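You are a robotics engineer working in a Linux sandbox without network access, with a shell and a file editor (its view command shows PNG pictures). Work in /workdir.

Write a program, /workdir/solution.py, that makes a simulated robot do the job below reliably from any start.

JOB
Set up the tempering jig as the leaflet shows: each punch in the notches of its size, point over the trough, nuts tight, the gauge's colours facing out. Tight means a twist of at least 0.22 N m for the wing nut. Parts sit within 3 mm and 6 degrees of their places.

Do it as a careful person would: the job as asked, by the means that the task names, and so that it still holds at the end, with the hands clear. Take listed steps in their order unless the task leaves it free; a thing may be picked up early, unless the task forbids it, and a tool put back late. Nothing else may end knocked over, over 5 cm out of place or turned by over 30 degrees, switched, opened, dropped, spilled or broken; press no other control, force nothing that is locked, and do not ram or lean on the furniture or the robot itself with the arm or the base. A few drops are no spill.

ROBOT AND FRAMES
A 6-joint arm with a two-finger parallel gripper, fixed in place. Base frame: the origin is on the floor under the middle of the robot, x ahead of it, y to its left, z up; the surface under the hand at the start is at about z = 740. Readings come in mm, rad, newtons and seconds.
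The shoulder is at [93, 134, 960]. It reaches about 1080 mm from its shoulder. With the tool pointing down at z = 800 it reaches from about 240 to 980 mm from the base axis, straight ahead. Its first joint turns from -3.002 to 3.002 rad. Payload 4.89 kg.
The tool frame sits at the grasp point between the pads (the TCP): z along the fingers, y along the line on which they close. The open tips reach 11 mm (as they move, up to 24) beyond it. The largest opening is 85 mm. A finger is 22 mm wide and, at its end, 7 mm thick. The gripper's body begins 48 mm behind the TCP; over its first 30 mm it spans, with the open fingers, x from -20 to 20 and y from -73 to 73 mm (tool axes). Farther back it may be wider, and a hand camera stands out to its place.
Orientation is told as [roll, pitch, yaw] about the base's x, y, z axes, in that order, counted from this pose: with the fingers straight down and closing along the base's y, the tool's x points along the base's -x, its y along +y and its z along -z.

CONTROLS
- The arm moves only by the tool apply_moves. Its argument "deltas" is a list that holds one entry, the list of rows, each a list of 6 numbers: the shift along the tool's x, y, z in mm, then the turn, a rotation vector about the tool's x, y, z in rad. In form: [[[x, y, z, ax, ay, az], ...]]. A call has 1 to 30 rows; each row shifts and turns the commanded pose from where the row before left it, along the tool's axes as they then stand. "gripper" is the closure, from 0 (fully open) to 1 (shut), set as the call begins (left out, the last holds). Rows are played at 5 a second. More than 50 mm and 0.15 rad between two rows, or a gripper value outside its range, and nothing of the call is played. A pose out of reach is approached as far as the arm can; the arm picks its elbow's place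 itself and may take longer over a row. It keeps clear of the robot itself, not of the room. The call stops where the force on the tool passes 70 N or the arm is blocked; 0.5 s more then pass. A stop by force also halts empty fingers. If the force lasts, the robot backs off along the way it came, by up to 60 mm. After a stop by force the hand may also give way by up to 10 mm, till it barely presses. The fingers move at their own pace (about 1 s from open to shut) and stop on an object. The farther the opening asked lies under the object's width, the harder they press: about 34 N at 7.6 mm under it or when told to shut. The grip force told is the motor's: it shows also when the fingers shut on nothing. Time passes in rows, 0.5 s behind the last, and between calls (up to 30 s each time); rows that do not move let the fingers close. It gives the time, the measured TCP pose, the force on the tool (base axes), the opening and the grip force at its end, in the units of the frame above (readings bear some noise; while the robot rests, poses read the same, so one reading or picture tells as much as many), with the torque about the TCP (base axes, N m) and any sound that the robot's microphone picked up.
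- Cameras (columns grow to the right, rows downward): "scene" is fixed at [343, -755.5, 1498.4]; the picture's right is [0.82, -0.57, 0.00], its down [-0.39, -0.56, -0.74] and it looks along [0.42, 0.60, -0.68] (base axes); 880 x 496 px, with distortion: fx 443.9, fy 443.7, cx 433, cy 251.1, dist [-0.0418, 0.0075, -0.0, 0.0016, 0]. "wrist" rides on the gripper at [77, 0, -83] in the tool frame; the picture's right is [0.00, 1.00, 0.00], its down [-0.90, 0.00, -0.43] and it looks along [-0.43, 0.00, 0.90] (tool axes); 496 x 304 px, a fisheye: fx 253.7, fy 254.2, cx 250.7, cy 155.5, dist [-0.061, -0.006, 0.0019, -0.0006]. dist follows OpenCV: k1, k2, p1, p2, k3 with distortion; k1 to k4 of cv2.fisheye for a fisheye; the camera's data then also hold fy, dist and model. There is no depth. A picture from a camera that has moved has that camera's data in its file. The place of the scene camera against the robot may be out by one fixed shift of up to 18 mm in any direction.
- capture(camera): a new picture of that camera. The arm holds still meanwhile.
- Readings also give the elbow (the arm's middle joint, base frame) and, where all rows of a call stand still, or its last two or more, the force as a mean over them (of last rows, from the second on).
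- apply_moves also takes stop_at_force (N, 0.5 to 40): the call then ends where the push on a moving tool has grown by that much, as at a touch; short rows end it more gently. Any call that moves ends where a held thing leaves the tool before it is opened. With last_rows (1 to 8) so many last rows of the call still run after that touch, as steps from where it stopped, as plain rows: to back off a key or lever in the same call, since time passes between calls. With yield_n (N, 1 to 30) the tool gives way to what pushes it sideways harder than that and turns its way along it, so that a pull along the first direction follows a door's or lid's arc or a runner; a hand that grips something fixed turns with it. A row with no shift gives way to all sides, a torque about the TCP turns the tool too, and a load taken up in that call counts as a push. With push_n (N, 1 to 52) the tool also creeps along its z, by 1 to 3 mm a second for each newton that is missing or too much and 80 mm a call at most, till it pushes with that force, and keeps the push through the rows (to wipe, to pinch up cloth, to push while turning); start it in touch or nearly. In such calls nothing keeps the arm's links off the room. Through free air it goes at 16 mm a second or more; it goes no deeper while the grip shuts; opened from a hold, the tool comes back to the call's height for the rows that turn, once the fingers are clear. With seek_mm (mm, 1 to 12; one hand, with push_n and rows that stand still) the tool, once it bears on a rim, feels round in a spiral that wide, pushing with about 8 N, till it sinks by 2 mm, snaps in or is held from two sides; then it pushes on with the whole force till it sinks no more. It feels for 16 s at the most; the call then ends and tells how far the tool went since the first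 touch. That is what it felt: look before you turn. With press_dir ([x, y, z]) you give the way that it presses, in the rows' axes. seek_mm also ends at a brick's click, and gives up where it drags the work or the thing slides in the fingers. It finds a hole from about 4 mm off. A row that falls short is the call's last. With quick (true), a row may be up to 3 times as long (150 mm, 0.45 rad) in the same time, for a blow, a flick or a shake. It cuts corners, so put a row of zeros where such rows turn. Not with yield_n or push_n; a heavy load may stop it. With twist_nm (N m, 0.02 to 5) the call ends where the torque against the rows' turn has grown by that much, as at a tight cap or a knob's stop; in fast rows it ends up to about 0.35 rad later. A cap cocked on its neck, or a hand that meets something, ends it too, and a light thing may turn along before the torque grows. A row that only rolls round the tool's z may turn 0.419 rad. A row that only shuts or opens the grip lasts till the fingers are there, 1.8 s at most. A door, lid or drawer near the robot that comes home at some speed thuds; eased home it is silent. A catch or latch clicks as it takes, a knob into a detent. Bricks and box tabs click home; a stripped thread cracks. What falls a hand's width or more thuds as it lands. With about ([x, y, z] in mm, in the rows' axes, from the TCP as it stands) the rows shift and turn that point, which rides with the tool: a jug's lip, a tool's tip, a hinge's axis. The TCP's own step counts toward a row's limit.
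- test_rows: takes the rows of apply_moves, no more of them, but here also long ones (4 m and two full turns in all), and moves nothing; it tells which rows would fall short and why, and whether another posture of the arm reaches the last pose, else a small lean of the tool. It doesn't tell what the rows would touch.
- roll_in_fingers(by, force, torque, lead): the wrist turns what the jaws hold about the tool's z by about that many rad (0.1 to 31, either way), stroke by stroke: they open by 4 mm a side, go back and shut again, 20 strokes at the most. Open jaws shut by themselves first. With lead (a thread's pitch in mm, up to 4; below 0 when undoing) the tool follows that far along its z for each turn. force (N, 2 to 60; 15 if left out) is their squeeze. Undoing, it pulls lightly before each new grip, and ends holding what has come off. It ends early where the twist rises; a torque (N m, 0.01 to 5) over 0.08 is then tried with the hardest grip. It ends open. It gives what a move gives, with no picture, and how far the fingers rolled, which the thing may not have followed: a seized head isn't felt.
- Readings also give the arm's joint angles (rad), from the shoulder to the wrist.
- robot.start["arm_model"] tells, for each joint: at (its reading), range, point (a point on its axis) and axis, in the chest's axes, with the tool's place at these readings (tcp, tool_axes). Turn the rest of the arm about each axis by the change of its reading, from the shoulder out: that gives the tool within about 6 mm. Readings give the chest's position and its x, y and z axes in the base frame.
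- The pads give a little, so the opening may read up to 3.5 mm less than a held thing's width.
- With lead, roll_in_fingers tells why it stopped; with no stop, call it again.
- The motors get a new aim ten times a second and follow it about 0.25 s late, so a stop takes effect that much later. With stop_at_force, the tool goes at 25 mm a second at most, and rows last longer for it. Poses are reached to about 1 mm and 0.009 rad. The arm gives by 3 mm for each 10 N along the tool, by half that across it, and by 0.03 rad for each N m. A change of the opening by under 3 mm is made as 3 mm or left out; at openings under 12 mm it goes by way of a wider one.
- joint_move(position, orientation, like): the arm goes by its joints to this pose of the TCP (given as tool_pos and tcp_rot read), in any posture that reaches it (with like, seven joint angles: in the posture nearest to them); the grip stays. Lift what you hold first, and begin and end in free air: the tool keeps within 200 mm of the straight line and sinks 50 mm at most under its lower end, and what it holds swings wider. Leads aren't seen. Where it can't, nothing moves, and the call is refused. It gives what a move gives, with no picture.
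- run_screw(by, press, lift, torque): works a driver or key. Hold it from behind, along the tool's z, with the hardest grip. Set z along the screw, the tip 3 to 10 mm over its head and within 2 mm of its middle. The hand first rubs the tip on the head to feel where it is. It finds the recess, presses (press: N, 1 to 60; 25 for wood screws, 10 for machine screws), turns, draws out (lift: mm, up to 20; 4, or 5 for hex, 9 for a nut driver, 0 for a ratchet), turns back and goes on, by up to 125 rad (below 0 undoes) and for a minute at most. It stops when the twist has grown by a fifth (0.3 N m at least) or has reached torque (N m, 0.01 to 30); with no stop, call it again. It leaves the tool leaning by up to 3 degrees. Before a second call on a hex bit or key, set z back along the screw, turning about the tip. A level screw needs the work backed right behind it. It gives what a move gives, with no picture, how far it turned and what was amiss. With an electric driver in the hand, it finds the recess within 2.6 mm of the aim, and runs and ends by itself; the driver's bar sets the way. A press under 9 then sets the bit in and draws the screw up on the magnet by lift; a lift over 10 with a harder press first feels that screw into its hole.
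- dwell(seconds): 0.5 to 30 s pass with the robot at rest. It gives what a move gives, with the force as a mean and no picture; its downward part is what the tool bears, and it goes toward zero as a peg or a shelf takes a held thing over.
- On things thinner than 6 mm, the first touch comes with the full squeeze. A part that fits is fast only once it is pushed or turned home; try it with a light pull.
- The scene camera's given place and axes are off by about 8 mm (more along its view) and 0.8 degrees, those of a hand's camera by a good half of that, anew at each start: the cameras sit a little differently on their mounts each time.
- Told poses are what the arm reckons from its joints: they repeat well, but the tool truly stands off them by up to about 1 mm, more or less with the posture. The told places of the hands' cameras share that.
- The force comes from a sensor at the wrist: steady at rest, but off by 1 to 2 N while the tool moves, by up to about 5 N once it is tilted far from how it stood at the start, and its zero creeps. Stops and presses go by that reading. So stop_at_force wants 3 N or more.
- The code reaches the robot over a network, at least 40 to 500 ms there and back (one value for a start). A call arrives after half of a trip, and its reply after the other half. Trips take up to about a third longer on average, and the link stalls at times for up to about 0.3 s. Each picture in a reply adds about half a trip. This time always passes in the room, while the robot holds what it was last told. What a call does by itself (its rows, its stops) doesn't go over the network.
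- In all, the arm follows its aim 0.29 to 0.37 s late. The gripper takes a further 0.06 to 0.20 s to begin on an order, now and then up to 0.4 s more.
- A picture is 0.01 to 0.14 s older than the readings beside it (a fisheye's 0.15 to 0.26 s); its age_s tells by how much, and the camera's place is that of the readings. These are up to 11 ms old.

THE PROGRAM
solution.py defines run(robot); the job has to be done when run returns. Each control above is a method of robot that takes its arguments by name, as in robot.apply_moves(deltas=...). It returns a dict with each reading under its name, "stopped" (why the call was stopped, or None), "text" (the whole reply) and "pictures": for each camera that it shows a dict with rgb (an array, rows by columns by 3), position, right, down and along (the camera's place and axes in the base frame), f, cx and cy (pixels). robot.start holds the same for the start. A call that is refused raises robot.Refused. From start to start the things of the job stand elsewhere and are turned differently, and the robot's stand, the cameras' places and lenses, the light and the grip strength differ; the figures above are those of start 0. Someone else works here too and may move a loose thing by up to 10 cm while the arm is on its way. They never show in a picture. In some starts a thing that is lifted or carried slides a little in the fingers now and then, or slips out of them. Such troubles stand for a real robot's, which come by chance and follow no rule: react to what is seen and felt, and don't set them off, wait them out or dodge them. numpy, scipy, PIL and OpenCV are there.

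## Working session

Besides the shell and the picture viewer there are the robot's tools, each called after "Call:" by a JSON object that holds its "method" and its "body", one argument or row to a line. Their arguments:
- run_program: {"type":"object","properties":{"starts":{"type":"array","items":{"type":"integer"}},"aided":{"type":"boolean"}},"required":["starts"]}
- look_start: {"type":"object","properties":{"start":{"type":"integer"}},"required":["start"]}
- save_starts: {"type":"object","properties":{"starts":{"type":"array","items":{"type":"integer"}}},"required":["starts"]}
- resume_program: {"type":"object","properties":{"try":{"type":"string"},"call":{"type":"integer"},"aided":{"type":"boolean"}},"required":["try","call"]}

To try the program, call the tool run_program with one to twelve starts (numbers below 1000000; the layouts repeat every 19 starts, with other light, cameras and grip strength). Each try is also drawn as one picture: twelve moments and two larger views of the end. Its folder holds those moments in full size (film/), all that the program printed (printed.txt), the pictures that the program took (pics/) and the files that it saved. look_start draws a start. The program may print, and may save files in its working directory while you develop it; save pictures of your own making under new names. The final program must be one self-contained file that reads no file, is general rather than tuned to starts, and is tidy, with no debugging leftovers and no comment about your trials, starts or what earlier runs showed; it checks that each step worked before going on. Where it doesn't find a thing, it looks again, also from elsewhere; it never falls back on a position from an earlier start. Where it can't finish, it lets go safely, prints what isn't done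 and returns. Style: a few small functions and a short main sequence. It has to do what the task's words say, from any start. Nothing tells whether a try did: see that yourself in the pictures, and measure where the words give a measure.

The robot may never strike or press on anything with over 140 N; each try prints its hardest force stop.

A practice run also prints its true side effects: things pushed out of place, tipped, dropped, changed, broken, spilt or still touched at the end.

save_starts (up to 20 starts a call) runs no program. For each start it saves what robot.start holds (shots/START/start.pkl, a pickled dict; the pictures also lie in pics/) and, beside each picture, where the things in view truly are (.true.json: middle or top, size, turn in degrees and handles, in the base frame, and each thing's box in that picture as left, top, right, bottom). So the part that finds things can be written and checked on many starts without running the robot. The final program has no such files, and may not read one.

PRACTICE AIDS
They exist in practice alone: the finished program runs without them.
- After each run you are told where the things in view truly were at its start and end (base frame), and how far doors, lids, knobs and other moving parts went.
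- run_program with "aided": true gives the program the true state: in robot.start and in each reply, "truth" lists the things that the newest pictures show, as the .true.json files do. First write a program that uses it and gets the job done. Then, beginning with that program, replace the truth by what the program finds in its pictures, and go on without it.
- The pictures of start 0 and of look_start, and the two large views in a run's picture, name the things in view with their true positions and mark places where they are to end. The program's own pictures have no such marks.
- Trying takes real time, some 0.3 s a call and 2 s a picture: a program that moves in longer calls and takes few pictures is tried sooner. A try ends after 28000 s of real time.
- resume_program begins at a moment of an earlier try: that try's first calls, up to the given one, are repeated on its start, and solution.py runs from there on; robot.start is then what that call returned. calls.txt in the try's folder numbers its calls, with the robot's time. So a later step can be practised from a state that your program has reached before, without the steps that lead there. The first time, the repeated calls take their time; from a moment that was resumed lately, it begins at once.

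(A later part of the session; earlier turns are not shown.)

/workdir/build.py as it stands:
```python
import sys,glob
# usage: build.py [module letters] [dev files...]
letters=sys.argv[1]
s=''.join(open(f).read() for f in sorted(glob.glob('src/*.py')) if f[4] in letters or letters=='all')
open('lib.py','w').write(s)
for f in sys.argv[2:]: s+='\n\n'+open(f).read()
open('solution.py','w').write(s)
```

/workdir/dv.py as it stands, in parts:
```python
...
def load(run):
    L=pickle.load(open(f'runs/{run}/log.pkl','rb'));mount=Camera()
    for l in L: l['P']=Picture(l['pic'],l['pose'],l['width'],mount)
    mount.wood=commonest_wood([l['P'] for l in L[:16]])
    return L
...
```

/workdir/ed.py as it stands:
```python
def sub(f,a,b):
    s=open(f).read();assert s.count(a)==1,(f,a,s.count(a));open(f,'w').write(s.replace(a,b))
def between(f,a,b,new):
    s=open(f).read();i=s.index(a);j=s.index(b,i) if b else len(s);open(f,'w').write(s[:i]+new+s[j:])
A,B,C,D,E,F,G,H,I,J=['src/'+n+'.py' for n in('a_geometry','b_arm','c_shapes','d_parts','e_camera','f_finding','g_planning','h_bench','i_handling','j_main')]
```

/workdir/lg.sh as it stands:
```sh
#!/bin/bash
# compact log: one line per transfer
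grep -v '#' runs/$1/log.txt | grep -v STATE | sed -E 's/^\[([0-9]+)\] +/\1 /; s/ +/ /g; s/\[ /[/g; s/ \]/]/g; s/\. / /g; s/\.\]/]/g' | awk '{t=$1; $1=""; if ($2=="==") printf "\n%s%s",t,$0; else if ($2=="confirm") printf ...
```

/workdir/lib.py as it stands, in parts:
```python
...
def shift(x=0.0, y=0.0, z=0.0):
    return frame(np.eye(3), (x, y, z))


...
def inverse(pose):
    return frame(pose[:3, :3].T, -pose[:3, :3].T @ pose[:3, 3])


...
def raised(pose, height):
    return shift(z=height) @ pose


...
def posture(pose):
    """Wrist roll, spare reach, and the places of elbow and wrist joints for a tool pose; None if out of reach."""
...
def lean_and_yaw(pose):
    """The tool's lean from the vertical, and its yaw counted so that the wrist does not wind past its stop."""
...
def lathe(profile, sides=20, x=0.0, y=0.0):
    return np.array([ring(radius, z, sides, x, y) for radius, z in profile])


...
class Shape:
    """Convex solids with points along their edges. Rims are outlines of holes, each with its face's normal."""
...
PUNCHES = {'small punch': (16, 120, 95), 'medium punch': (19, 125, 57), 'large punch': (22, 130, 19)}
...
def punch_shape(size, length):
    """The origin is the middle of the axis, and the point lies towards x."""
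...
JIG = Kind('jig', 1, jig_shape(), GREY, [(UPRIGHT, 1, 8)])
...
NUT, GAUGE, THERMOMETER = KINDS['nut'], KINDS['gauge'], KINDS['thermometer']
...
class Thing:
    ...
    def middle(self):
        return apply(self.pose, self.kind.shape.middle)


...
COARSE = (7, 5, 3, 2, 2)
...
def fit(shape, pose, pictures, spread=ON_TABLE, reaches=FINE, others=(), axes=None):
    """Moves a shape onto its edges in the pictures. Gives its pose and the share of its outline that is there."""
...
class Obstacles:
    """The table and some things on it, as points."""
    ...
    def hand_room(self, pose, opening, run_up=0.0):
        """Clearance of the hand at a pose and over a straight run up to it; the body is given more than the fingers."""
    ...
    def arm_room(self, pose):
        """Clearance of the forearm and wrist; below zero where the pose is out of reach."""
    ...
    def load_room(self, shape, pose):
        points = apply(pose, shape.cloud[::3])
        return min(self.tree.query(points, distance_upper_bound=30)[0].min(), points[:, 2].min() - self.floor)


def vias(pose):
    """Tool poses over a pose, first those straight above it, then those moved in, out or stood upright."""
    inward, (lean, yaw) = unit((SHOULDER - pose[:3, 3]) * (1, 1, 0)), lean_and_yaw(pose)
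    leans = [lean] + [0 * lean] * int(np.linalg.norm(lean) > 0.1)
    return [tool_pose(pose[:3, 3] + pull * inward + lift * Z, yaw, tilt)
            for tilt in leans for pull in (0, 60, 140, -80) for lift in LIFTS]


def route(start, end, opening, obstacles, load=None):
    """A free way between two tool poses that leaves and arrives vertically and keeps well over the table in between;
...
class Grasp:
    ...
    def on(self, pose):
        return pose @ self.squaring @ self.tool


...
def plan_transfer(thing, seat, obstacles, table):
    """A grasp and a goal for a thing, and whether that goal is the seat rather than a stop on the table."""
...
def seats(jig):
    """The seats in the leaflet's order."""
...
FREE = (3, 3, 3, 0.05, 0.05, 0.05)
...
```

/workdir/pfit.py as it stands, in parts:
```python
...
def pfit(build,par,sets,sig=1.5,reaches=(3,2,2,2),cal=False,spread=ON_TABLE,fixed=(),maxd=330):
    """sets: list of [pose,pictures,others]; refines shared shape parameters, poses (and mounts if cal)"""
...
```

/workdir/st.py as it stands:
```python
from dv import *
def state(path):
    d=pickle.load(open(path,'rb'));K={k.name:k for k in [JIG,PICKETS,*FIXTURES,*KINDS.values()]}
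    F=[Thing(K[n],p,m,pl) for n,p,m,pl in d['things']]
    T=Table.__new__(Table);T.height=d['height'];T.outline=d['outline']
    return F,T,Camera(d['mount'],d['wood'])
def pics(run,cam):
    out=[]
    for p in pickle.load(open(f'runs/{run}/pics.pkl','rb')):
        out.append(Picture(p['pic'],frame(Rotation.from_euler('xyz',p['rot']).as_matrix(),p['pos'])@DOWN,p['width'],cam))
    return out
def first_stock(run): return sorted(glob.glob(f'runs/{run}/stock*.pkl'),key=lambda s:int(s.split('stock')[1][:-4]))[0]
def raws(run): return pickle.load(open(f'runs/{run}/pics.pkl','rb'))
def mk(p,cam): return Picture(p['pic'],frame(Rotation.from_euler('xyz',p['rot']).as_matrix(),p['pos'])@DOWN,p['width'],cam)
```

View /workdir/start0/pics/000_scene.png

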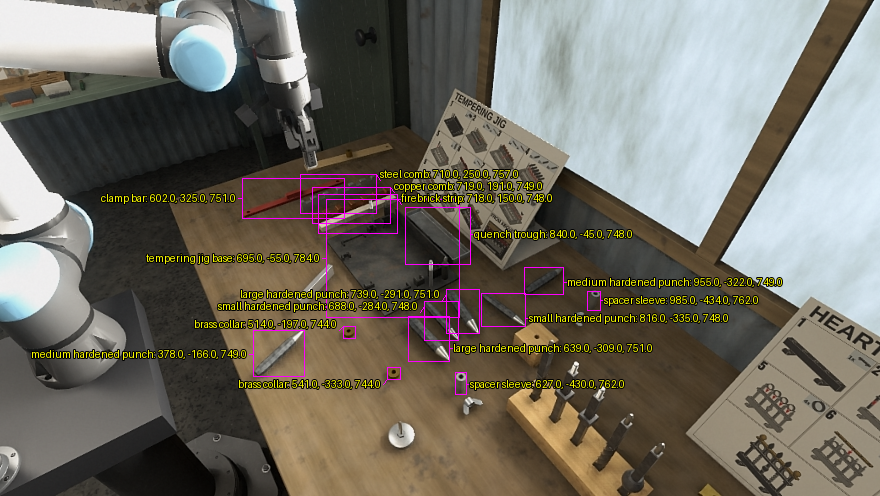

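```bash
cd /workdir; cat pfit.py; for r in 018_start1 018_start12 018_start3 018_start5; do echo "#### $r"; ./lg.sh $r | cut -c1-330 | tail -32; done
```

```text
from dv import *
def pfit(build,par,sets,sig=1.5,reaches=(3,2,2,2),cal=False,spread=ON_TABLE,fixed=(),maxd=330):
    """sets: list of [pose,pictures,others]; refines shared shape parameters, poses (and mounts if cal)"""
    keys=[k for k in par if k not in fixed];rng=np.random.default_rng(0)
    par={k:v+(rng.uniform(-.01,.01) if k in keys else 0) for k,v in par.items()};p0=dict(par);nk=len(keys);ns=12 if cal else 6
    sp=np.r_[[sig]*nk,np.tile(np.r_[spread,[8,8,8,.015,.015,.015]][:ns],len(sets))];moved=np.zeros(len(sp))
    for reach in reaches:
        S=build(par);D=[]
        for k in keys:
            for h in (1e-4,-1e-4,1e-6):
                Q=build({**par,k:par[k]+h}).points
                if Q.shape==S.points.shape: D.append((Q-S.points)/h);break
            else: D.append(0*S.points)
        D=np.stack(D,1);B=[]
        for j,(T,pics,oth) in enumerate(sets):
            for P in pics:
                i,_=visible_edges(P,S,T,oth);i=i[np.linalg.norm(apply(T,S.points[i])-P.pose[:3,3],axis=1)<maxd]
                if len(i)<5: continue
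                pts,g,off,st=match_edges(P,S,T,i,reach);R=np.zeros((len(i),len(sp)))
                R[:,:nk]=(D[i]*(g@T[:3,:3])[:,None]).sum(2);o=nk+ns*j
                R[:,o:o+6]=motion_rows(pts,g,frame(np.eye(3),T[:3,3]))
                if cal:R[:,o+6:o+12]=-motion_rows(pts,g,P.pose)
                B.append((R,off,st))
        R,off,st=map(np.concatenate,zip(*B));x=robust_step(R,off,st,reach,sp,moved);moved+=x
        for k,d in zip(keys,x):par[k]+=d
        for j,s in enumerate(sets):
            o=nk+ns*j;pv=frame(np.eye(3),s[0][:3,3]);s[0]=pv@nudge(x[o:o+6])@inverse(pv)@s[0]
            if cal:s[1][0].mount+=x[o+6:o+12]
    print('n',len(off),'med',np.median(abs((R@x-off)[st>.5])).round(3),{k:round(float(par[k]),2) for k in keys})
    return par
#### 018_start1
 | find ['leaflet', 'rack', 'block'] -> leaflet[980, -105, 873]:0.71 block[799, -495, 763]:0.59 rack[709, -688, 760]:0.50 pickets[709, -688, 866]:1.00 4 | find 14 -> medium punch[498, -270, 750]:0.31 trough[845, -71, 749]:0.49 bar[718, 234, 751]:0.55 20 | find ['medium punch'] -> 0 | find ['medium punch', 'thermometer'] -> therm
303 == trough [845 -71 749] (True, 54, 68, 10, 9, [652.0, -105.0, 751.0]) |c 0.73 |c 0.6 |w54.1 | load [0 0 0] 1.0 |low [-0.3 -0.2 0.1 | sits True [-0.1 0.6 -0.3 26.8 0.6 4.6] 0.7
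331 == brick [757 106 749] (True, 20, 34, 0, 0, [751.0, -105.0, 751.0]) |c 0.79 |c 0.84 |w20.1 | load [0.2 -1.9 24.3] 1.05 |low [-0.3 0.5 0.1 | sits True [-1 -0.2 0.7 11.7 0.4 1.2] 0.73
354 == steel comb [557 88 758] (True, 11, 25, 0, 0, [707.0, -105.0, 751.0]) |c 0.63 |c 0.58 |w10.9 | load [0 0 0] 1.0 |low [0 -0.6 0 | sits True [0 0.2 0.3 -1.9 3.2 2.6] 0.66
376 == copper comb [728 189 750] (True, 20, 34, 0, 0, [751.0, -105.0, 767.0]) |c 0.69 |c 0.66 |w20.1 | load [0 0 0] 1.0 |low [0.1 0.4 0.1 | sits True [-1.3 0.5 0.1 37.6 2.4 -1.3] 0.56
404 == small punch [710 -307 749] (True, 16, 30, 30, 30, [721.0, -200.0, 785.0]) |c 0.4 |c 0.4 | !! pick Lost('the small punch was lost') 0.4 | recover the small punch was lost [668.1 -298.3 816.5] 30.4 | find ['small punch', 'medium punch'] -> medium punch[709, -307, 750]:0.57 1
423 == small punch [838 -312 749] (True, 16, 30, 0, 11, [721.0, -200.0, 785.0]) |c 0.57 |c 0.65 |w15.8 | load [0 -0.4 -9.3] 1.0 |low [-0.6 0 0.4 | sits True [0.1 -0.2 0.3 17.8 4.3 2.3] 0.6 | find 10 -> medium punch[495, -266, 750]:0.31 thermometer[896, -536, 754]:0.56/116/1 large punch[522, -115, 752]:0.57 15 | find ['medium pun
593 == small punch [711 -307 749] (True, 16, 30, 30, 30, [721.0, -10.0, 786.0]) |c 0.39 |c 0.37 | !! pick Lost('the small punch was lost') 0.37 | recover the small punch was lost [669.7 -297.6 816.7] 30.4 | find ['small punch', 'medium punch'] -> medium punch[709, -306, 750]:0.56 1 | find 10 -> small punch[496, -268, 749]:0.51 t
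721 == small punch [497 -267 749] (True, 16, 30, 0, 11, [721.0, -10.0, 786.0]) |c 0.6 |c 0.66 |w15.8 | load [0 0 0] 1.0 |low [-0.1 0.4 0.2 | sits True [0.8 -0.2 0 77.8 2.3 3.7] 0.62
750 == medium punch [708 -306 750] (True, 19, 33, 30, 30, [718.0, -162.0, 784.0]) |c 0.57 |c 0.59 |w18.8 | load [0 0 0] 1.0 |low [0.6 -0.1 -0 | sits False [2.2 -0.1 0.4 47.8 -10.4 -0.3] 0.6 | !! advance Trouble('the medium punch does not sit in its place') 0.39 | recover the medium punch does not sit in its place [718.7 -161.1 8
785 == medium punch [716 -162 784] (True, 19, 33, 30, 30, [718.0, -162.0, 784.0]) |c 0.65 |c 0.6 |w19.1 | load [0 0 0] 1.0 |low [-0.7 0.2 0.6 | sits True [-0 -0.1 0.6 47.9 -4.4 6.8] 0.63
812 == medium punch [920 -436 750] (True, 19, 33, 11, 0, [718.0, -48.0, 784.0]) |c 0.59 |c 0.53 |w20.1 | load [0 0 0] 1.0 |low [-0.2 -0.3 1.1 | sits True [0.2 0.6 -0.4 -106 -5.3 10.7] 0.67
841 == large punch [522 -115 752] (True, 22, 36, 0, 0, [716.0, -124.0, 783.0]) |c 0.58 |c 0.56 |w22.1 | load [0 -0.4 -8.6] 1.01 |low [0.1 -0.1 -0.4 | sits True [1.3 -0.1 0.1 46 -12.2 1.5] 0.55
867 == large punch [702 -372 752] (True, 22, 36, 0, 11, [716.0, -86.0, 783.0]) |c 0.48 |c 0.5 |w22.1 | load [1.4 -3 25.8] 1.0 |low [-0.1 -0.1 0.8 | sits True [1.2 -0.1 0.8 11.3 -18.8 -1.6] 0.57
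913 == sleeve [598 -434 762] (True, 18, 32, 0, 0, [724.0, -240.0, 750.0]) |c 0.79 |c 0.69 |w16.5 | load [1.7 -2.8 -31.3] 1.04 |low [0.2 -0.5 0.2 | sits True [0.7 0 0.4 14.3 -7.4 -2.6] 0.65
945 == sleeve [569 -534 762] (True, 18, 32, 0, 0, [724.0, 30.0, 751.0]) |c 0.63 |c 0.79 |w17.5 | load [0.8 0.2 62.5] 1.04 |low [-0.3 -0.4 -0.2 | sits True [-0.8 0.2 0.5 -1.8 2.8 0.9] 0.72
975 == bar [718 234 751] (True, 10.6, 25, 0, 0, [724.0, -105.0, 794.0]) |c 0.74 |c 0.58 |w11.9 | load [2.4 -3.9 1.2] 1.03 |low [-0.9 -0.2 -0.4 | sits True [-1.3 0.1 -0 -9.7 -3.5 -2.9] 0.64
1001 == collar [425 -298 745] (True, 23, 37, 0, 0, [724.0, -240.0, 801.0]) |c 0.86 |c 0.76 |w21.1 | load [0 0 0] 1.0 |low [-0.1 0.5 0.6 | sits True [0.5 0.2 1 -7.8 21.5 -2.5] 0.67
1028 == collar [835 -411 745] (True, 23, 37, 0, 0, [724.0, 30.0, 801.0]) |c 0.69 |c 0.7 |w21.1 | load [-0.2 0 106.2] 1.19 |low [0.4 0.1 0.6 | sits True [1.4 0 0.5 -15.3 2.6 2.3] 0.6 | find ['nut'] -> nut[560, -379, 749]:0.69/89/0 1
1064 == nut [560 -379 749] (False, np.float64(39.5), 54, 30, 39, [560.0, -380.0, 743.0]) |c 0.77 |c 0.84 |w39.9 | load [0 0 0] 1.0 |low [-0.1 -0.1 -1 | find ['nut'] -> nut[559, -380, 752]:0.55/0/-0 1
1091 == nut [559 -380 752] (True, 16.5, 30, 0, 0, [724.0, -240.0, 810.0]) |c 0.56 |c 0.49 |w16.8 | load [0 0 0] 1.0 |low [0.7 0.4 8.4 | !! advance Trouble('dev: too many surveys') 0.49 | recover dev: too many surveys [724.1 -240 901.2] 22.8 | !! advance Trouble('dev: too many surveys') 0.49 | recover dev: too many surveys [724.1
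#### 018_start12
343 == steel comb [645 214 758] (True, 11, 25, 0, 0, [709.0, -55.0, 751.0]) |c 0.54 |c 0.56 |w10.8 | load [2.2 -2.2 24.2] 1.0 |low [0.2 0.4 0.7 | sits True [-1 0.5 1.3 3.6 7 -3.5] 0.59
370 == copper comb [623 422 750] (True, 20, 34, 0, 0, [753.0, -55.0, 767.0]) |c 0.64 |c 0.59 |w20.2 | load [1.2 -2.1 24.3] 1.05 | load [1.2 -1.9 32.4] 1.12 |low [0.1 0.4 0 | sits False [-1.4 -0.3 1.7 -34.4 11.8 -2.4] 0.57 | !! advance Trouble('the copper comb does not sit in its place') 0.38 | recover the copper comb does not si
412 == copper comb [753 -56 778] (True, 20, 28, 1, 0, [753.0, -55.0, 767.0]) |c 0.43 |c 0.5 |w20.2 | load [0 0 0] 1.0 | load [1.2 -1.7 21] 1.05 | load [0.6 -0.9 34] 1.03 |low [0.7 -0.4 2.1 | sits False [0.6 0.1 2 20.1 -12.3 -0.3] 0.57 | !! advance Trouble('the copper comb does not sit in its place') 0.4 | recover the copper comb
467 == copper comb [753 -55 778] (True, 20, 28, 1, 0, [753.0, -55.0, 767.0]) |c 0.56 |c 0.62 |w20.2 | load [0 0 0] 1.0 |low [0.4 0.4 2.3 | sits True [0.1 0.4 -0.4 19.7 -0.4 -4.1] 0.62
506 == small punch [512 46 749] (True, 16, 30, 0, 11, [722.0, -150.0, 786.0]) |c 0.73 |c 0.71 |w15.8 | load [0 0 0] 1.0 |low [-0.6 -0.3 0.7 | sits True [-0.8 0.6 0.8 -10.2 0.2 7.5] 0.66
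532 == small punch [611 -300 749] (True, 16, 30, 0, 11, [722.0, 40.0, 786.0]) |c 0.77 |c 0.69 |w15.8 | load [0 -0.4 -9.3] 1.02 |low [0.1 0.2 0.4 | sits True [-1.4 -0.3 0.2 27.3 -3.1 7.8] 0.61
561 == medium punch [541 -346 750] (True, 19, 33, 0, 0, [720.0, -112.0, 784.0]) |c 0.63 |c 0.58 |w18.7 | load [0 0 0] 1.0 |low [-0.2 0.2 -0 | sits True [-1.3 -0.1 0.6 37.4 -8.9 -3.9] 0.57
608 == medium punch [939 -326 750] (True, 19, 33, 20, 19, [720.0, 2.0, 784.0]) |c 0.59 |c 0.48 |w18.7 | load [0 0 0] 1.0 |low [0.1 0 0.1 | sits True [-0.3 -0.3 0.8 52.4 -11.4 -2] 0.63
659 == large punch [741 -328 752] (True, 22, 36, 0, 0, [717.0, -74.0, 783.0]) |c 0.66 |c 0.55 |w22.0 | load [0 -0.4 -11.5] 1.04 |low [0.1 -0 0.2 | sits False [2.4 -0.2 0.5 40.7 2.6 3.3] 0.57 | !! advance Trouble('the large punch does not sit in its place') 0.44 | recover the large punch does not sit in its place [717.7 -72.7 865
692 == large punch [715 -73 783] (True, 22, 30, 30, 29, [717.0, -74.0, 783.0]) |c 0.58 |c 0.51 |w22.0 | load [0 0 0] 1.0 |low [0.1 -0.4 0.8 | sits False [-2.4 -0.9 -0 46.4 -6.8 -5.5] 0.58 | !! advance Trouble('the large punch does not sit in its place') 0.35 | recover the large punch does not sit in its place [717.3 -72 865] 85.
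721 == large punch [720 -73 783] (True, 22, 30, 2, 0, [717.0, -74.0, 783.0]) |c 0.58 |c 0.5 |w22.0 | load [0 0 0] 1.0 |low [-0.4 -0.5 0.3 | sits True [1.8 -0.8 0.7 49.3 1.2 -0.6] 0.57
748 == large punch [911 -462 752] (True, 22, 36, 30, 30, [717.0, -36.0, 783.0]) |c 0.55 |c 0.53 |w22.0 | load [0 0 0] 1.0 |low [0.7 -0.9 -0.4 | sits True [1.6 -1.1 0.3 48.4 -0.8 0.6] 0.57
809 == sleeve [393 -375 762] (True, 18, 32, 0, 0, [726.0, -190.0, 750.0]) |c 0.87 |c 0.77 |w16.6 | !! lower Trouble('a move was cut short') 0.77 | recover a move was cut short [645.9 -235.1 895.2] 0.0 | find ['thermometer', 'sleeve'] -> sleeve[602, -261, 762]:0.63 1
833 == sleeve [602 -261 762] (True, 18, 32, 0, 0, [726.0, -190.0, 750.0]) |c 0.87 |c 0.74 |w17.3 | load [0.4 -1.3 -37.5] 1.03 |low [0.1 0.1 0.5 | sits True [0.1 1 0 11.7 -19.1 3.6] 0.71
867 == sleeve [559 -459 762] (True, 18, 32, 0, 0, [726.0, 80.0, 751.0]) |c 0.7 |c 0.64 |w16.9 | load [0 0 0] 1.0 |low [0 -0.2 -0.3 | sits True [-0.7 0.1 0.8 4.2 6.3 1.3] 0.65
901 == bar [740 286 751] (True, 10.6, 25, 0, 0, [726.0, -55.0, 795.0]) |c 0.68 |c 0.58 |w11.9 | load [0 0 0] 1.0 |low [-0.2 -0.5 -0.1 | sits True [-1.4 -1 0.3 2.9 -1.9 -0] 0.64
930 == collar [552 -208 745] (True, 23, 37, 0, 0, [726.0, -190.0, 801.0]) |c 0.76 |c 0.78 |w22.0 | load [0 0 0] 1.0 |low [0.5 0.2 0.8 | sits True [-0.4 -0.1 0.4 14.7 -21.7 4.3] 0.71
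964 == collar [543 -585 745] (True, 23, 37, 0, 0, [726.0, 80.0, 802.0]) |c 0.79 |c 0.69 |w21.2 | load [0 0 0] 1.0 |low [0 -0.7 0.4 | sits True [-1.1 0.3 1 5.9 -27.8 0.1] 0.65 | find ['thermometer', 'nut'] -> nut[622, -462, 749]:0.65/89/-2 1
1004 == nut [622 -462 749] (False, np.float64(39.5), 54, 2, 0, [580.0, -420.0, 749.0]) |c 0.62 |c 0.57 |w40.0 | load [0 0 0] 1.0 |low [-0.3 0.1 -0.2 | find ['thermometer', 'nut'] -> nut[578, -430, 749]:0.76/89/19 1
1032 == nut [578 -430 749] (False, np.float64(38.4), 52, 10, 60, [580.0, -420.0, 744.0]) |c 0.62 |c 0.61 | !! pick Lost('the nut was lost') 0.61 | recover the nut was lost [579.8 -446.7 819.7] 52.9 | find ['thermometer', 'nut'] -> nut[568, -383, 749]:0.36/90/-4 1 | find ['thermometer', 'nut'] -> 0
1060 == nut [836 -350 749] (False, np.float64(39.5), 54, 20, 50, [720.0, -320.0, 744.0]) |c 0.59 |c 0.71 |w40.0 | load [0 0 0] 1.0 |low [0 -0.2 -1.9 | find ['thermometer', 'nut'] -> nut[721, -320, 752]:0.61/0/-0 1
1090 == nut [721 -320 752] (True, 16.5, 30, 0, 0, [726.0, -190.0, 810.0]) |c 0.72 |c 0.73 |w16.9 | load [0 0 0] 1.0 |low [0.2 -0.9 8.6 | find ['cover', 'gauge', 'thermometer', 'nut'] -> cover[761, 353, 757]:0.72 gauge[471, -108, 755]:0.58 nut[573, -385, 752]:0.35/8/-6 thermometer[783, -512, 762]:0.34/86/-0 4 | find ['thermometer
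1221 == nut [569 -384 749] (False, np.float64(39.1), 53, 20, 50, [560.0, -380.0, 744.0]) |c 0.48 |c 0.43 |w39.6 | load [1.8 -3.4 -31.2] 1.1 |low [0.2 -0 1.1 | find ['thermometer', 'nut'] -> nut[575, -383, 749]:0.61/89/16 1
1252 == nut [575 -383 749] (False, np.float64(38.8), 53, 2, 61, [580.0, -380.0, 745.0]) |c 0.74 |c 0.75 | !! pick Lost('the nut was lost') 0.75 | recover the nut was lost [582 -386.5 818.9] 52.9 | find ['thermometer', 'nut'] -> 0 | find ['cover', 'gauge', 'thermometer', 'nut'] -> cover[761, 353, 757]:0.71 gauge[471, -108, 755]:0
1402 == nut [564 -344 749] (False, np.float64(39.1), 53, 10, 60, [560.0, -340.0, 744.0]) |c 0.47 |c 0.43 |w40.0 | load [0 0 0] 1.0 |low [-0.2 0.5 1.6 | find ['thermometer', 'nut'] -> nut[571, -332, 749]:0.60/90/16 1
1440 == nut [571 -332 749] (False, np.float64(38.8), 53, 2, 62, [580.0, -340.0, 745.0]) |c 0.62 |c 0.62 |w39.6 | load [0 0 0] 1.0 |low [-0.1 0.1 0.3 | find ['thermometer', 'nut'] -> nut[580, -342, 752]:0.64/0/0 1
1472 == nut [580 -342 752] (True, 16.5, 30, 0, 0, [726.0, 80.0, 811.0]) |c 0.63 |c 0.65 |w16.9 | !! lower Trouble('a move was cut short') 0.65 | recover a move was cut short [658.2 -113.8 864.2] 0.0 | find ['thermometer', 'nut'] -> nut[621, -216, 752]:0.54/3/-0 1 | find ['thermometer', 'nut'] -> nut[621, -216, 752]:0.59/2/-0 1
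1508 == nut [621 -216 752] (False, np.float64(39.5), 54, 10, 7, [620.0, -320.0, 744.0]) |c 0.7 |c 0.75 |w40.0 | load [0 0 0] 1.0 |low [0.1 -0.2 -0.6 | find ['thermometer', 'nut'] -> nut[620, -320, 752]:0.66/1/1 1
1538 == nut [620 -320 752] (True, 16.5, 30, 0, 1, [726.0, 80.0, 811.0]) |c 0.66 |c 0.75 |w16.9 | load [0 0 0] 1.0 |low [0.2 0.7 7.3
1563 == cover [761 353 757] (True, 19.4, 33, 0, 0, [768.0, -55.0, 795.0]) |c 0.75 |c 0.6 |w20.2 | load [-0.3 0.4 31.8] 1.02 |low [-0.6 0.2 -0.1 | sits False [-0.8 -0.1 2 -1.4 9.5 -7.5] 0.66 | !! advance Trouble('the cover does not sit in its place') 0.46 | recover the cover does not sit in its place [748.7 -54.3 930.4] 85.3
1613 == cover [768 -55 813] (True, 19.4, 33, 0, 0, [768.0, -55.0, 795.0]) |c 0.72 |c 0.74 |w20.2 | load [0 0 0] 1.0 |low [0.5 0.2 2 | sits True [0.6 1.3 1.3 3.2 4 -2.2] 0.73 | colourfulness 0.049 | colourfulness 0.582 | colours flip True
1653 == gauge [471 -108 755] (True, 12, 26, 0, 0, [609.0, -55.0, 751.0]) |c 0.66 |c 0.72 |w11.9 | load [3 -2.4 3] 1.03 |low [1.2 0.3 0.1 | sits True [-0.3 0 1.8 0.2 7.4 -0.5] 0.66 | !! advance Trouble('dev: too many surveys') 0.53 | recover dev: too many surveys [608.4 -55.1 845.5] 85.3 | !! advance Trouble('dev: too many survey
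#### 018_start3
 | find ['leaflet', 'rack', 'block'] -> leaflet[981, -105, 873]:0.71 block[800, -495, 764]:0.64 rack[710, -689, 761]:0.52 pickets[710, -689, 867]:1.00 4 | find 14 -> collar[814, -357, 746]:0.48 small punch[790, -304, 749]:0.55 sleeve[776, -430, 763]:0.60 20 | find ['collar'] -> collar[814, -357, 746]:0.82 1 | find ['thermometer'
233 == trough [842 -63 749] (True, 3, 11, 0, 0, [653.0, -105.0, 751.0]) |c 0.71 |c 0.59 |w2.9 | load [0 0 0] 1.0 |low [-0.4 -0.1 0.5 | sits True [-0.1 -0.5 0 7.1 6.1 1.2] 0.75
259 == brick [618 99 749] (True, 20, 34, 0, 0, [752.0, -105.0, 751.0]) |c 0.96 |c 0.94 |w20.0 | !! lower Trouble('a move was cut short') 0.94 | recover a move was cut short [624.1 17.9 864.8] 0.0 | find ['brick'] -> brick[637, 70, 749]:0.86 1
280 == brick [637 70 749] (True, 20, 34, 0, 0, [752.0, -105.0, 751.0]) |c 0.97 |c 0.95 |w20.0 | load [0 0 0] 1.0 |low [0 -0.2 -0.1 | sits True [-0.8 -0.8 0.1 -21.6 0.4 -2.7] 0.94
307 == steel comb [682 193 759] (True, 11, 25, 0, 0, [708.0, -105.0, 751.0]) |c 0.87 |c 0.81 |w10.8 | !! lower Trouble('a move was cut short') 0.81 | recover a move was cut short [688 125.8 857.8] 0.0 | find ['steel comb'] -> 0 | find 12 -> steel comb[530, -72, 759]:0.26 collar[814, -357, 746]:0.50 sleeve[776, -430, 763]:0.60 17
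#### 018_start5
 | find ['leaflet', 'rack', 'block'] -> leaflet[974, -153, 873]:0.61 block[883, -513, 764]:0.54 rack[710, -738, 761]:0.50 pickets[710, -738, 867]:1.00 4 | find 14 -> large punch[519, -634, 752]:0.52 trough[840, -146, 749]:0.53 small punch[471, -196, 749]:0.53 20 | find ['large punch'] -> large punch[519, -634, 752]:0.51 1 | find
250 == trough [840 -146 749] (True, 54, 68, 0, 0, [654.0, -155.0, 751.0]) |c 0.76 |c 0.67 |w53.9 | load [0 0 0] 1.0 |low [-1.4 -0.4 0.4 | sits True [0.6 0.1 -1 -11.2 -7 -0.1] 0.71
288 == brick [747 81 749] (True, 20, 34, 0, 0, [753.0, -155.0, 751.0]) |c 0.8 |c 0.85 |w20.1 | load [0.5 -0.7 25.9] 1.06 |low [-0.6 -0.3 0.5 | sits True [0.4 0.5 0.4 9.9 -1.2 -0.8] 0.79
316 == steel comb [691 154 759] (True, 11, 25, 0, 0, [709.0, -155.0, 751.0]) |c 0.65 |c 0.58 |w10.8 | load [0 0 0] 1.0 |low [-0.4 -0.3 0.3 | sits True [0.1 1.2 -0.3 14.9 -0.9 -2.7] 0.69
343 == copper comb [523 13 751] (True, 20, 34, 0, 0, [753.0, -155.0, 767.0]) |c 0.76 |c 0.71 |w20.1 | load [0 0 0] 1.0 |low [0.2 0.3 0.2 | sits True [-0 -0.3 -0.3 16 2.5 -0.8] 0.69
367 == small punch [471 -196 749] (True, 16, 30, 0, 11, [722.0, -250.0, 786.0]) |c 0.54 |c 0.52 |w16.1 | load [0 0 0] 1.0 |low [-0.2 0.1 0.7 | sits True [-0.1 0.6 0.6 -18.7 -1.4 2.6] 0.69
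390 == small punch [790 -415 749] (True, 16, 30, 0, 11, [722.0, -60.0, 786.0]) |c 0.54 |c 0.63 |w16.1 | load [0 0 0] 1.0 |low [0.1 0.3 0.3 | sits True [-0.1 0 -0.2 65.4 -0.4 -6.1] 0.63
413 == medium punch [589 -457 751] (True, 19, 33, 0, 0, [719.0, -212.0, 784.0]) |c 0.58 |c 0.61 |w18.9 | load [-3.2 4.9 -65.7] 1.02 |low [-0.4 0.2 -0.1 | sits True [-1.9 0.6 0.1 62.9 -1.7 -1.3] 0.65
437 == medium punch [841 -370 751] (True, 19, 33, 0, 0, [720.0, -98.0, 785.0]) |c 0.48 |c 0.48 |w18.9 | load [0 0 0] 1.0 |low [-0.7 -0 -0 | sits False [-2.1 0.4 0.1 58.8 -1.8 -5] 0.72 | !! advance Trouble('the medium punch does not sit in its place') 0.45 | recover the medium punch does not sit in its place [719.2 -98 865.4] 85.
462 == medium punch [722 -99 785] (True, 19, 27, 3, 0, [720.0, -98.0, 785.0]) |c 0.63 |c 0.53 |w19.2 | load [0 0 0] 1.0 |low [-0 -0.2 0.2 | sits True [0.1 0.4 -0.2 65.9 -10.1 -5] 0.67
487 == large punch [710 -425 752] (True, 22, 36, 0, 0, [717.0, -174.0, 783.0]) |c 0.57 |c 0.51 |w22.0 | load [0 0 0] 1.0 |low [0 0.6 0.1 | sits True [-0.1 1.2 -0.3 65.1 -15.4 -1.2] 0.61
517 == large punch [519 -634 752] (True, 22, 36, 0, 0, [717.0, -136.0, 783.0]) |c 0.59 |c 0.58 |w22.0 | load [0 0 0] 1.0 |low [0 -0.1 -0.3 | sits True [-0.2 0.6 -0.4 65 -12.2 4.3] 0.61
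545 == sleeve [646 -335 763] (True, 18, 32, 0, 0, [726.0, -290.0, 751.0]) |c 0.83 |c 0.74 |w18.0 | load [0 0 0] 1.0 |low [-0.4 -0 0.5 | sits True [-0.5 1.1 0.2 14.4 0.6 -7.3] 0.67
587 == sleeve [665 -510 763] (True, 18, 32, 0, 0, [726.0, -20.0, 751.0]) |c 0.69 |c 0.74 |w16.7 | load [0 0 0] 1.0 |low [0.6 -0.3 -0.2 | sits True [-0.6 -0.4 0.1 -0.6 0.1 8] 0.76
632 == bar [690 201 752] (True, 10.6, 25, 0, 0, [726.0, -155.0, 795.0]) |c 0.74 |c 0.62 |w12.1 | load [-0.5 0 1.2] 1.01 |low [0.1 0 0.3 | sits True [-0.4 0.8 -0 -5.9 0.4 -4.9] 0.73
664 == collar [540 -518 746] (True, 23, 37, 0, 0, [726.0, -290.0, 802.0]) |c 0.87 |c 0.78 |w22.0 | load [-0.3 0.6 75] 1.05 |low [-0.2 -0.1 1.2 | sits True [-0.7 0.5 1.2 10.1 26.5 2.3] 0.68
694 == collar [655 -426 746] (True, 23, 37, 0, 0, [726.0, -20.0, 802.0]) |c 0.83 |c 0.78 |w22.9 | load [0.1 -0.2 68.8] 1.06 |low [0.1 -0.1 0.3 | sits True [-0.5 -0 0.2 -7.3 22.6 2.9] 0.6 | find ['nut'] -> nut[413, -353, 750]:0.65/90/-1 1
742 == nut [413 -353 750] (False, np.float64(39.5), 54, 30, 40, [420.0, -360.0, 744.0]) |c 0.67 |c 0.65 |w40.0 | load [1.5 -2.6 43.8] 1.01 |low [0.2 -0.7 -0.3 | find ['nut'] -> nut[420, -359, 752]:0.62/0/0 1
768 == nut [420 -359 752] (True, 16.5, 30, 0, 0, [726.0, -290.0, 811.0]) |c 0.6 |c 0.68 |w16.7 | load [0 0 0] 1.0 |low [0.4 0.4 8.4 | find ['nut'] -> nut[792, -535, 749]:0.68/90/1 1
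812 == nut [792 -535 749] (False, np.float64(39.5), 54, 30, 40, [660.0, -480.0, 744.0]) |c 0.52 |c 0.63 |w40.0 | load [1.8 -3 50] 1.04 |low [-0.3 -0.8 -1.6 | find ['nut'] -> nut[661, -480, 752]:0.63/0/0 1
841 == nut [661 -480 752] (True, 16.5, 30, 0, 0, [726.0, -20.0, 811.0]) |c 0.62 |c 0.55 |w16.7 | load [0 0 0] 1.0 |low [0.6 0.7 8.1
860 == cover [682 270 757] (True, 19.4, 33, 0, 0, [767.0, -155.0, 795.0]) |c 0.76 |c 0.62 |w20.1 | load [1.5 -2.1 1.3] 1.05 |low [0.1 0.5 0.1 | sits True [-0.7 0.1 0.8 -5 6.2 -9.4] 0.73 | colourfulness 0.512 | colourfulness 0.006 | colours flip False
915 == gauge [555 -198 755] (True, 12, 26, 0, 0, [609.0, -155.0, 751.0]) |c 0.76 |c 0.81 |w12.1 | load [0 0 0] 1.0 |low [-0.2 0.9 0.1 | sits True [0.7 0.7 -0.2 18 2.3 6.8] 0.76 | find ['thermometer'] -> thermometer[837, -636, 769]:0.63/2/1 1 | find ['thermometer'] -> thermometer[838, -637, 770]:0.63/0/0 1 | stock missing []
1012 == thermometer [838 -637 770] (False, 5.5, 20, 45, 45, [660.0, -460.0, 763.0]) |c 0.74 |c 0.81 |w5.9 | !! lower Trouble('there was no free way') 0.81 | recover there was no free way [838.5 -625.3 798.7] 5.9 | !! lower Trouble('there was no free way') 0.81 | recover there was no free way [838.5 -625.3 798.7] 5.9 | !! lower T
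```

```bash
cd /workdir; export OMP_NUM_THREADS=1 OPENBLAS_NUM_THREADS=1; cat > t16.py <<'EOF'
from st import *
from pfit import pfit
def mkp(size,length):
    def build(p):
        r,e=size/2,length/2
        shank=lathe([(p['rb']/10*r,-e),(1.082*r,p['cb']-e),(1.082*r,e-p['pt']-p['ch']),(p['rs']/10*r,e-p['pt'])],8)
        point=lathe([(p['rp']/10*r,e-p['pt']),(p['rm']/10*r,e-p['pt']/2),(0.5,e+p['ext'])],10)
        return Shape([shank[...,[2,0,1]],point[...,[2,0,1]]],[(shank[-1][:,[2,0,1]],X)],3)
    return build
for name,(size,length,_) in PUNCHES.items():
    sets=[]
    for run in ('018_start1','018_start12','018_start5'):
        R=raws(run)
        F,T,cam=state(f'runs/{run}/s10.pkl');n=pickle.load(open(f'runs/{run}/s10.pkl','rb'))['n']
        P=[mk(p,cam) for p in R if p['n']<=n][-3:]
        F2,_,_=state(f'runs/{run}/s12.pkl');n2=pickle.load(open(f'runs/{run}/s12.pkl','rb'))['n']
        for t in F:
            if t.kind.name==name:
                oth=[o.model for o in F if o is not t and (o.placed or o.kind is JIG)]
                pose,s=max((fit(t.kind.shape,t.pose@shift(x),P,FREE,COARSE,oth) for x in (0,-3,3)),key=lambda f:f[1])
                sets.append([pose,P,oth])
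    print(name);pfit(mkp(size,length),dict(rb=6.5,cb=12,pt=.243*length,ch=9,rs=9.7,rp=9.4,rm=6.3,ext=0),sets,sig=2,reaches=(3,3,2,2,2,2),spread=FREE,fixed=('ext',))
    print([np.round(s[0][:3,3],1).tolist() for s in sets])
EOF
python t16.py; python - <<'EOF'
import pickle
for run in ('018_start1','018_start12','018_start5'):
    R=pickle.load(open(f'/workdir/runs/{run}/pics.pkl','rb'));n=pickle.load(open(f'/workdir/runs/{run}/s10.pkl','rb'))['n']
    p=[p for p in R if p['n']<=n][-1]
    t=p['truth']
    t=t['wrist'] if isinstance(t,dict) and 'wrist' in t else t
    print([(x['name'][:3],x['centre'],x.get('size')) for x in (t if isinstance(t,list) else t['things']) if 'punch' in x['name'] or 'base' in x['name']])
EOF
```

```text
small punch
n 3185 med 0.362 {'rb': 7.33, 'cb': 11.1, 'pt': 28.61, 'ch': 8.9, 'rs': 9.89, 'rp': 9.91, 'rm': 6.71}
[[720.5, -200.2, 785.8], [720.7, -9.3, 786.7], [723.9, 41.2, 786.3], [723.8, -149.4, 785.5], [722.8, -60.3, 786.6], [722.5, -251.4, 785.9]]
medium punch
n 3178 med 0.337 {'rb': 6.72, 'cb': 10.35, 'pt': 29.62, 'ch': 8.58, 'rs': 10.01, 'rp': 9.9, 'rm': 6.91}
[[717.4, -48.1, 784.3], [717.7, -162.2, 784.2], [719.9, 2.4, 784.7], [721.2, -111.3, 784.2], [719.1, -98.1, 784.8], [720.9, -213.3, 784.0]]
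large punch
n 3766 med 0.374 {'rb': 6.89, 'cb': 11.0, 'pt': 31.04, 'ch': 8.64, 'rs': 10.18, 'rp': 9.73, 'rm': 7.08}
[[712.4, -123.8, 782.9], [713.0, -85.8, 783.3], [716.0, -34.8, 783.0], [715.9, -73.0, 782.6], [717.3, -137.0, 782.9], [715.4, -175.3, 782.9]]
[('tem', [695.0, -105.0, 784.0], [300.0, 200.0, 89.0]), ('sma', [721.0, -200.0, 785.0], [120.0, 16.0, 16.0]), ('med', [718.0, -162.0, 783.0], [125.0, 19.0, 19.0]), ('lar', [713.0, -86.0, 783.0], [130.0, 22.0, 22.0]), ('lar', [713.0, -124.0, 782.0], [130.0, 22.0, 22.0]), ('med', [718.0, -48.0, 783.0], [125.0, 19.0, 19.0]), ('sma', [721.0, -10.0, 785.0], [120.0, 16.0, 16.0])]
[('tem', [695.0, -55.0, 784.0], [300.0, 200.0, 89.0]), ('sma', [723.0, 41.0, 785.0], [120.0, 16.0, 16.0]), ('med', [720.0, -112.0, 783.0], [125.0, 19.0, 19.0]), ('lar', [715.0, -73.0, 782.0], [130.0, 22.0, 22.0]), ('lar', [715.0, -35.0, 782.0], [130.0, 22.0, 22.0]), ('med', [719.0, 2.0, 783.0], [125.0, 19.0, 19.0]), ('sma', [723.0, -149.0, 785.0], [120.0, 16.0, 16.0])]
[('tem', [695.0, -155.0, 784.0], [300.0, 200.0, 89.0]), ('sma', [722.0, -60.0, 785.0], [120.0, 16.0, 16.0]), ('med', [720.0, -212.0, 783.0], [125.0, 19.0, 19.0]), ('lar', [715.0, -175.0, 782.0], [130.0, 22.0, 22.0]), ('lar', [714.0, -136.0, 782.0], [130.0, 22.0, 22.0]), ('med', [718.0, -98.0, 783.0], [125.0, 19.0, 19.0]), ('sma', [722.0, -251.0, 785.0], [120.0, 16.0, 16.0])]
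```

```bash
cd /workdir; export OMP_NUM_THREADS=1 OPENBLAS_NUM_THREADS=1; python - <<'EOF'
from ed import *
between(D,'def punch_shape','def trough_shape','''def punch_shape(size, length):
    """The origin is the middle of the axis, and the point lies towards x."""
    radius, end, neck = size / 2, length / 2, 0.26 * length
    shank = lathe([(0.7 * radius, -end), (1.082 * radius, 11 - end), (1.082 * radius, neck - 8.7), (radius, neck)], 8)
    point = lathe([(0.98 * radius, neck), (0.69 * radius, (neck + end) / 2), (0.5, end)], 10)
    return Shape([shank[..., [2, 0, 1]], point[..., [2, 0, 1]]], [(shank[-1][:, [2, 0, 1]], X)], 3)


''')
EOF
python build.py all dev/harness.py dev/trace.py; grep STATE runs/018_start5/log.txt | tail -4; cat > t17.py <<'EOF'
from st import *
run='018_start5'
f=sorted(glob.glob(f'runs/{run}/stock*.pkl'),key=lambda s:int(s.split('stock')[1][:-4]))[-1]
F,T,cam=state(f);print([(t.kind.name,t.middle.round(),t.placed) for t in F if not t.placed])
th=[t for t in F if t.kind is THERMOMETER][0];O=Obstacles([t for t in F if t is not th],T)
seat=seats(F[0].pose)[-1]
g,goal,fin=plan_transfer(th,seat,O,T);a=raised(g.on(th.pose),12);b=raised(goal@g.tool,20)
print(a,b,lean_and_yaw(a),lean_and_yaw(b),posture(a),posture(b))
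load=(th.kind.shape,inverse(g.tool))
for nm,p in (('a',a),('b',b)):
    print(nm,[(int(O.arm_room(v)),int(O.hand_room(v,5.5)),int(O.load_room(load[0],v@load[1]))) for v in vias(p)])
print(route(a,b,5.9,O,load))
EOF
python t17.py
```

```text
[860] STATE s17 call 512
[901] STATE s18 call 536
[969] STATE s19 call 569
[1011] STATE stock604 call 604
[('jig', array([ 696., -155.,  786.]), False), ('leaflet', array([ 974., -153.,  873.]), False), ('block', array([ 883., -513.,  764.]), False), ('rack', array([ 710., -738.,  761.]), False), ('pickets', array([ 710., -738.,  867.]), False), ('thermometer', array([ 838., -637.,  770.]), False)]
[[  -0.03   -1.     -0.03  838.44]
 [  -0.71    0.05   -0.71 -625.01]
 [   0.71   -0.     -0.71  799.96]
 [   0.      0.      0.      1.  ]] [[   0.61    0.5    -0.61  700.58]
 [   0.35   -0.87   -0.35 -436.57]
 [  -0.71   -0.     -0.71  795.02]
 [   0.      0.      0.      1.  ]] (array([-0.78,  0.04,  0.  ]), np.float64(1.5236697004828605)) (array([-0.39,  0.68,  0.  ]), np.float64(-2.6179938779914944)) {'pan': np.float64(-0.6716855752672842), 'roll': np.float64(-2.3657936367110572), 'spare': np.float64(4.140649853981813), 'side': array([0.62, 0.78, 0.  ]), 'link': array([ 0.68, -0.54,  0.5 ]), 'elbow': array([ 396.65, -258.69,  980.49]), 'wrist': array([ 778.93, -400.36,  920.6 ]), 'hand': array([ 846.5 , -454.08,  971.08])} {'pan': np.float64(-0.5745360502254793), 'roll': np.float64(2.196867126142573), 'spare': np.float64(53.64132819663212), 'side': array([0.54, 0.84, 0.  ]), 'link': array([ 0.76, -0.49, -0.41]), 'elbow': array([ 390.77, -205.79, 1130.05]), 'wrist': array([ 772.37, -301.55, 1007.58]), 'hand': array([ 848.77, -351.01,  966.14])}
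a [(59, 27, 11), (59, 49, 26), (60, 70, 46), (64, 95, 71), (74, 95, 101), (-1, 95, 141), (-1, 95, 191), (-1, 95, 261), (-1, 95, 331), (34, 29, 11), (48, 34, 19), (66, 49, 21), (90, 54, 71), (109, 54, 101), (123, 54, 141), (151, 95, 191), (200, 95, 261), (258, 95, 331), (48, 35, 11), (61, 50, 26), (77, 70, 46), (99, 77, 71), (127, 77, 101), (153, 95, 141), (177, 95, 191), (221, 95, 261), (275, 95, 331), (-1, 35, 11), (-1, 50, 26), (-1, 70, 46), (-1, 95, 71), (-1, 95, 101), (-1, 95, 141), (-1, 95, 191), (-1, 95, 261), (-1, 95, 331), (-1, 35, 1), (-1, 50, 16), (-1, 70, 36), (-1, 95, 61), (-1, 95, 91), (-1, 95, 131), (-1, 95, 181), (-1, 95, 251), (-1, 95, 321), (-1, 19, 1), (-1, 19, 16), (-1, 19, 36), (-1, 19, 61), (-1, 23, 91), (-1, 32, 131), (-1, 60, 181), (-1, 95, 251), (-1, 95, 321), (37, -4, 1), (37, -4, 16), (41, -4, 36), (50, -4, 61), (67, 10, 91), (96, 50, 131), (138, 80, 181), (-1, 95, 251), (-1, 95, 321), (-1, 35, 1), (-1, 50, 16), (-1, 70, 36), (-1, 95, 61), (-1, 95, 91), (-1, 95, 131), (-1, 95, 181), (-1, 95, 251), (-1, 95, 321)]
b [(62, 30, 20), (71, 45, 35), (84, 52, 55), (97, 69, 80), (111, 95, 110), (129, 95, 150), (158, 95, 200), (-1, 95, 270), (-1, 95, 339), (23, 2, 20), (35, 8, 35), (53, 17, 55), (76, 22, 80), (105, 40, 110), (144, 95, 150), (193, 95, 200), (242, 95, 270), (294, 95, 339), (27, -4, 20), (39, -4, 35), (56, -1, 55), (79, 13, 80), (107, 95, 110), (145, 95, 150), (194, 95, 200), (263, 95, 270), (332, 95, 339), (-1, 26, 20), (-1, 33, 35), (-1, 45, 55), (-1, 62, 80), (-1, 95, 110), (-1, 95, 150), (-1, 95, 200), (-1, 95, 270), (-1, 95, 339), (112, 30, -3), (121, 45, 11), (136, 65, 31), (143, 90, 56), (151, 95, 86), (169, 95, 126), (198, 95, 176), (248, 95, 246), (305, 95, 316), (104, 30, -3), (114, 45, 11), (129, 65, 31), (148, 90, 56), (173, 95,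 86), (205, 95, 126), (230, 95, 176), (276, 95, 246), (328, 95, 316), (126, 30, -3), (136, 45, 11), (149, 65, 31), (167, 90, 56), (190, 95, 86), (223, 95, 126), (266, 95, 176), (322, 95, 246), (369, 95, 316), (98, 30, -3), (98, 45, 11), (100, 65, 31), (105, 90, 56), (117, 95, 86), (138, 95, 126), (172, 95, 176), (226, 95, 246), (-1, 95, 316)]
[array([[  -0.03,   -1.  ,   -0.03,  838.44],
       [  -0.71,    0.05,   -0.71, -625.01],
       [   0.71,   -0.  ,   -0.71,  859.96],
       [   0.  ,    0.  ,    0.  ,    1.  ]]), array([[   0.61,    0.5 ,   -0.61,  700.58],
       [   0.35,   -0.87,   -0.35, -436.57],
       [  -0.71,   -0.  ,   -0.71,  855.02],
       [   0.  ,    0.  ,    0.  ,    1.  ]]), array([[   0.61,    0.5 ,   -0.61,  700.58],
       [   0.35,   -0.87,   -0.35, -436.57],
       [  -0.71,   -0.  ,   -0.71,  795.02],
       [   0.  ,    0.  ,    0.  ,    1.  ]])]
```

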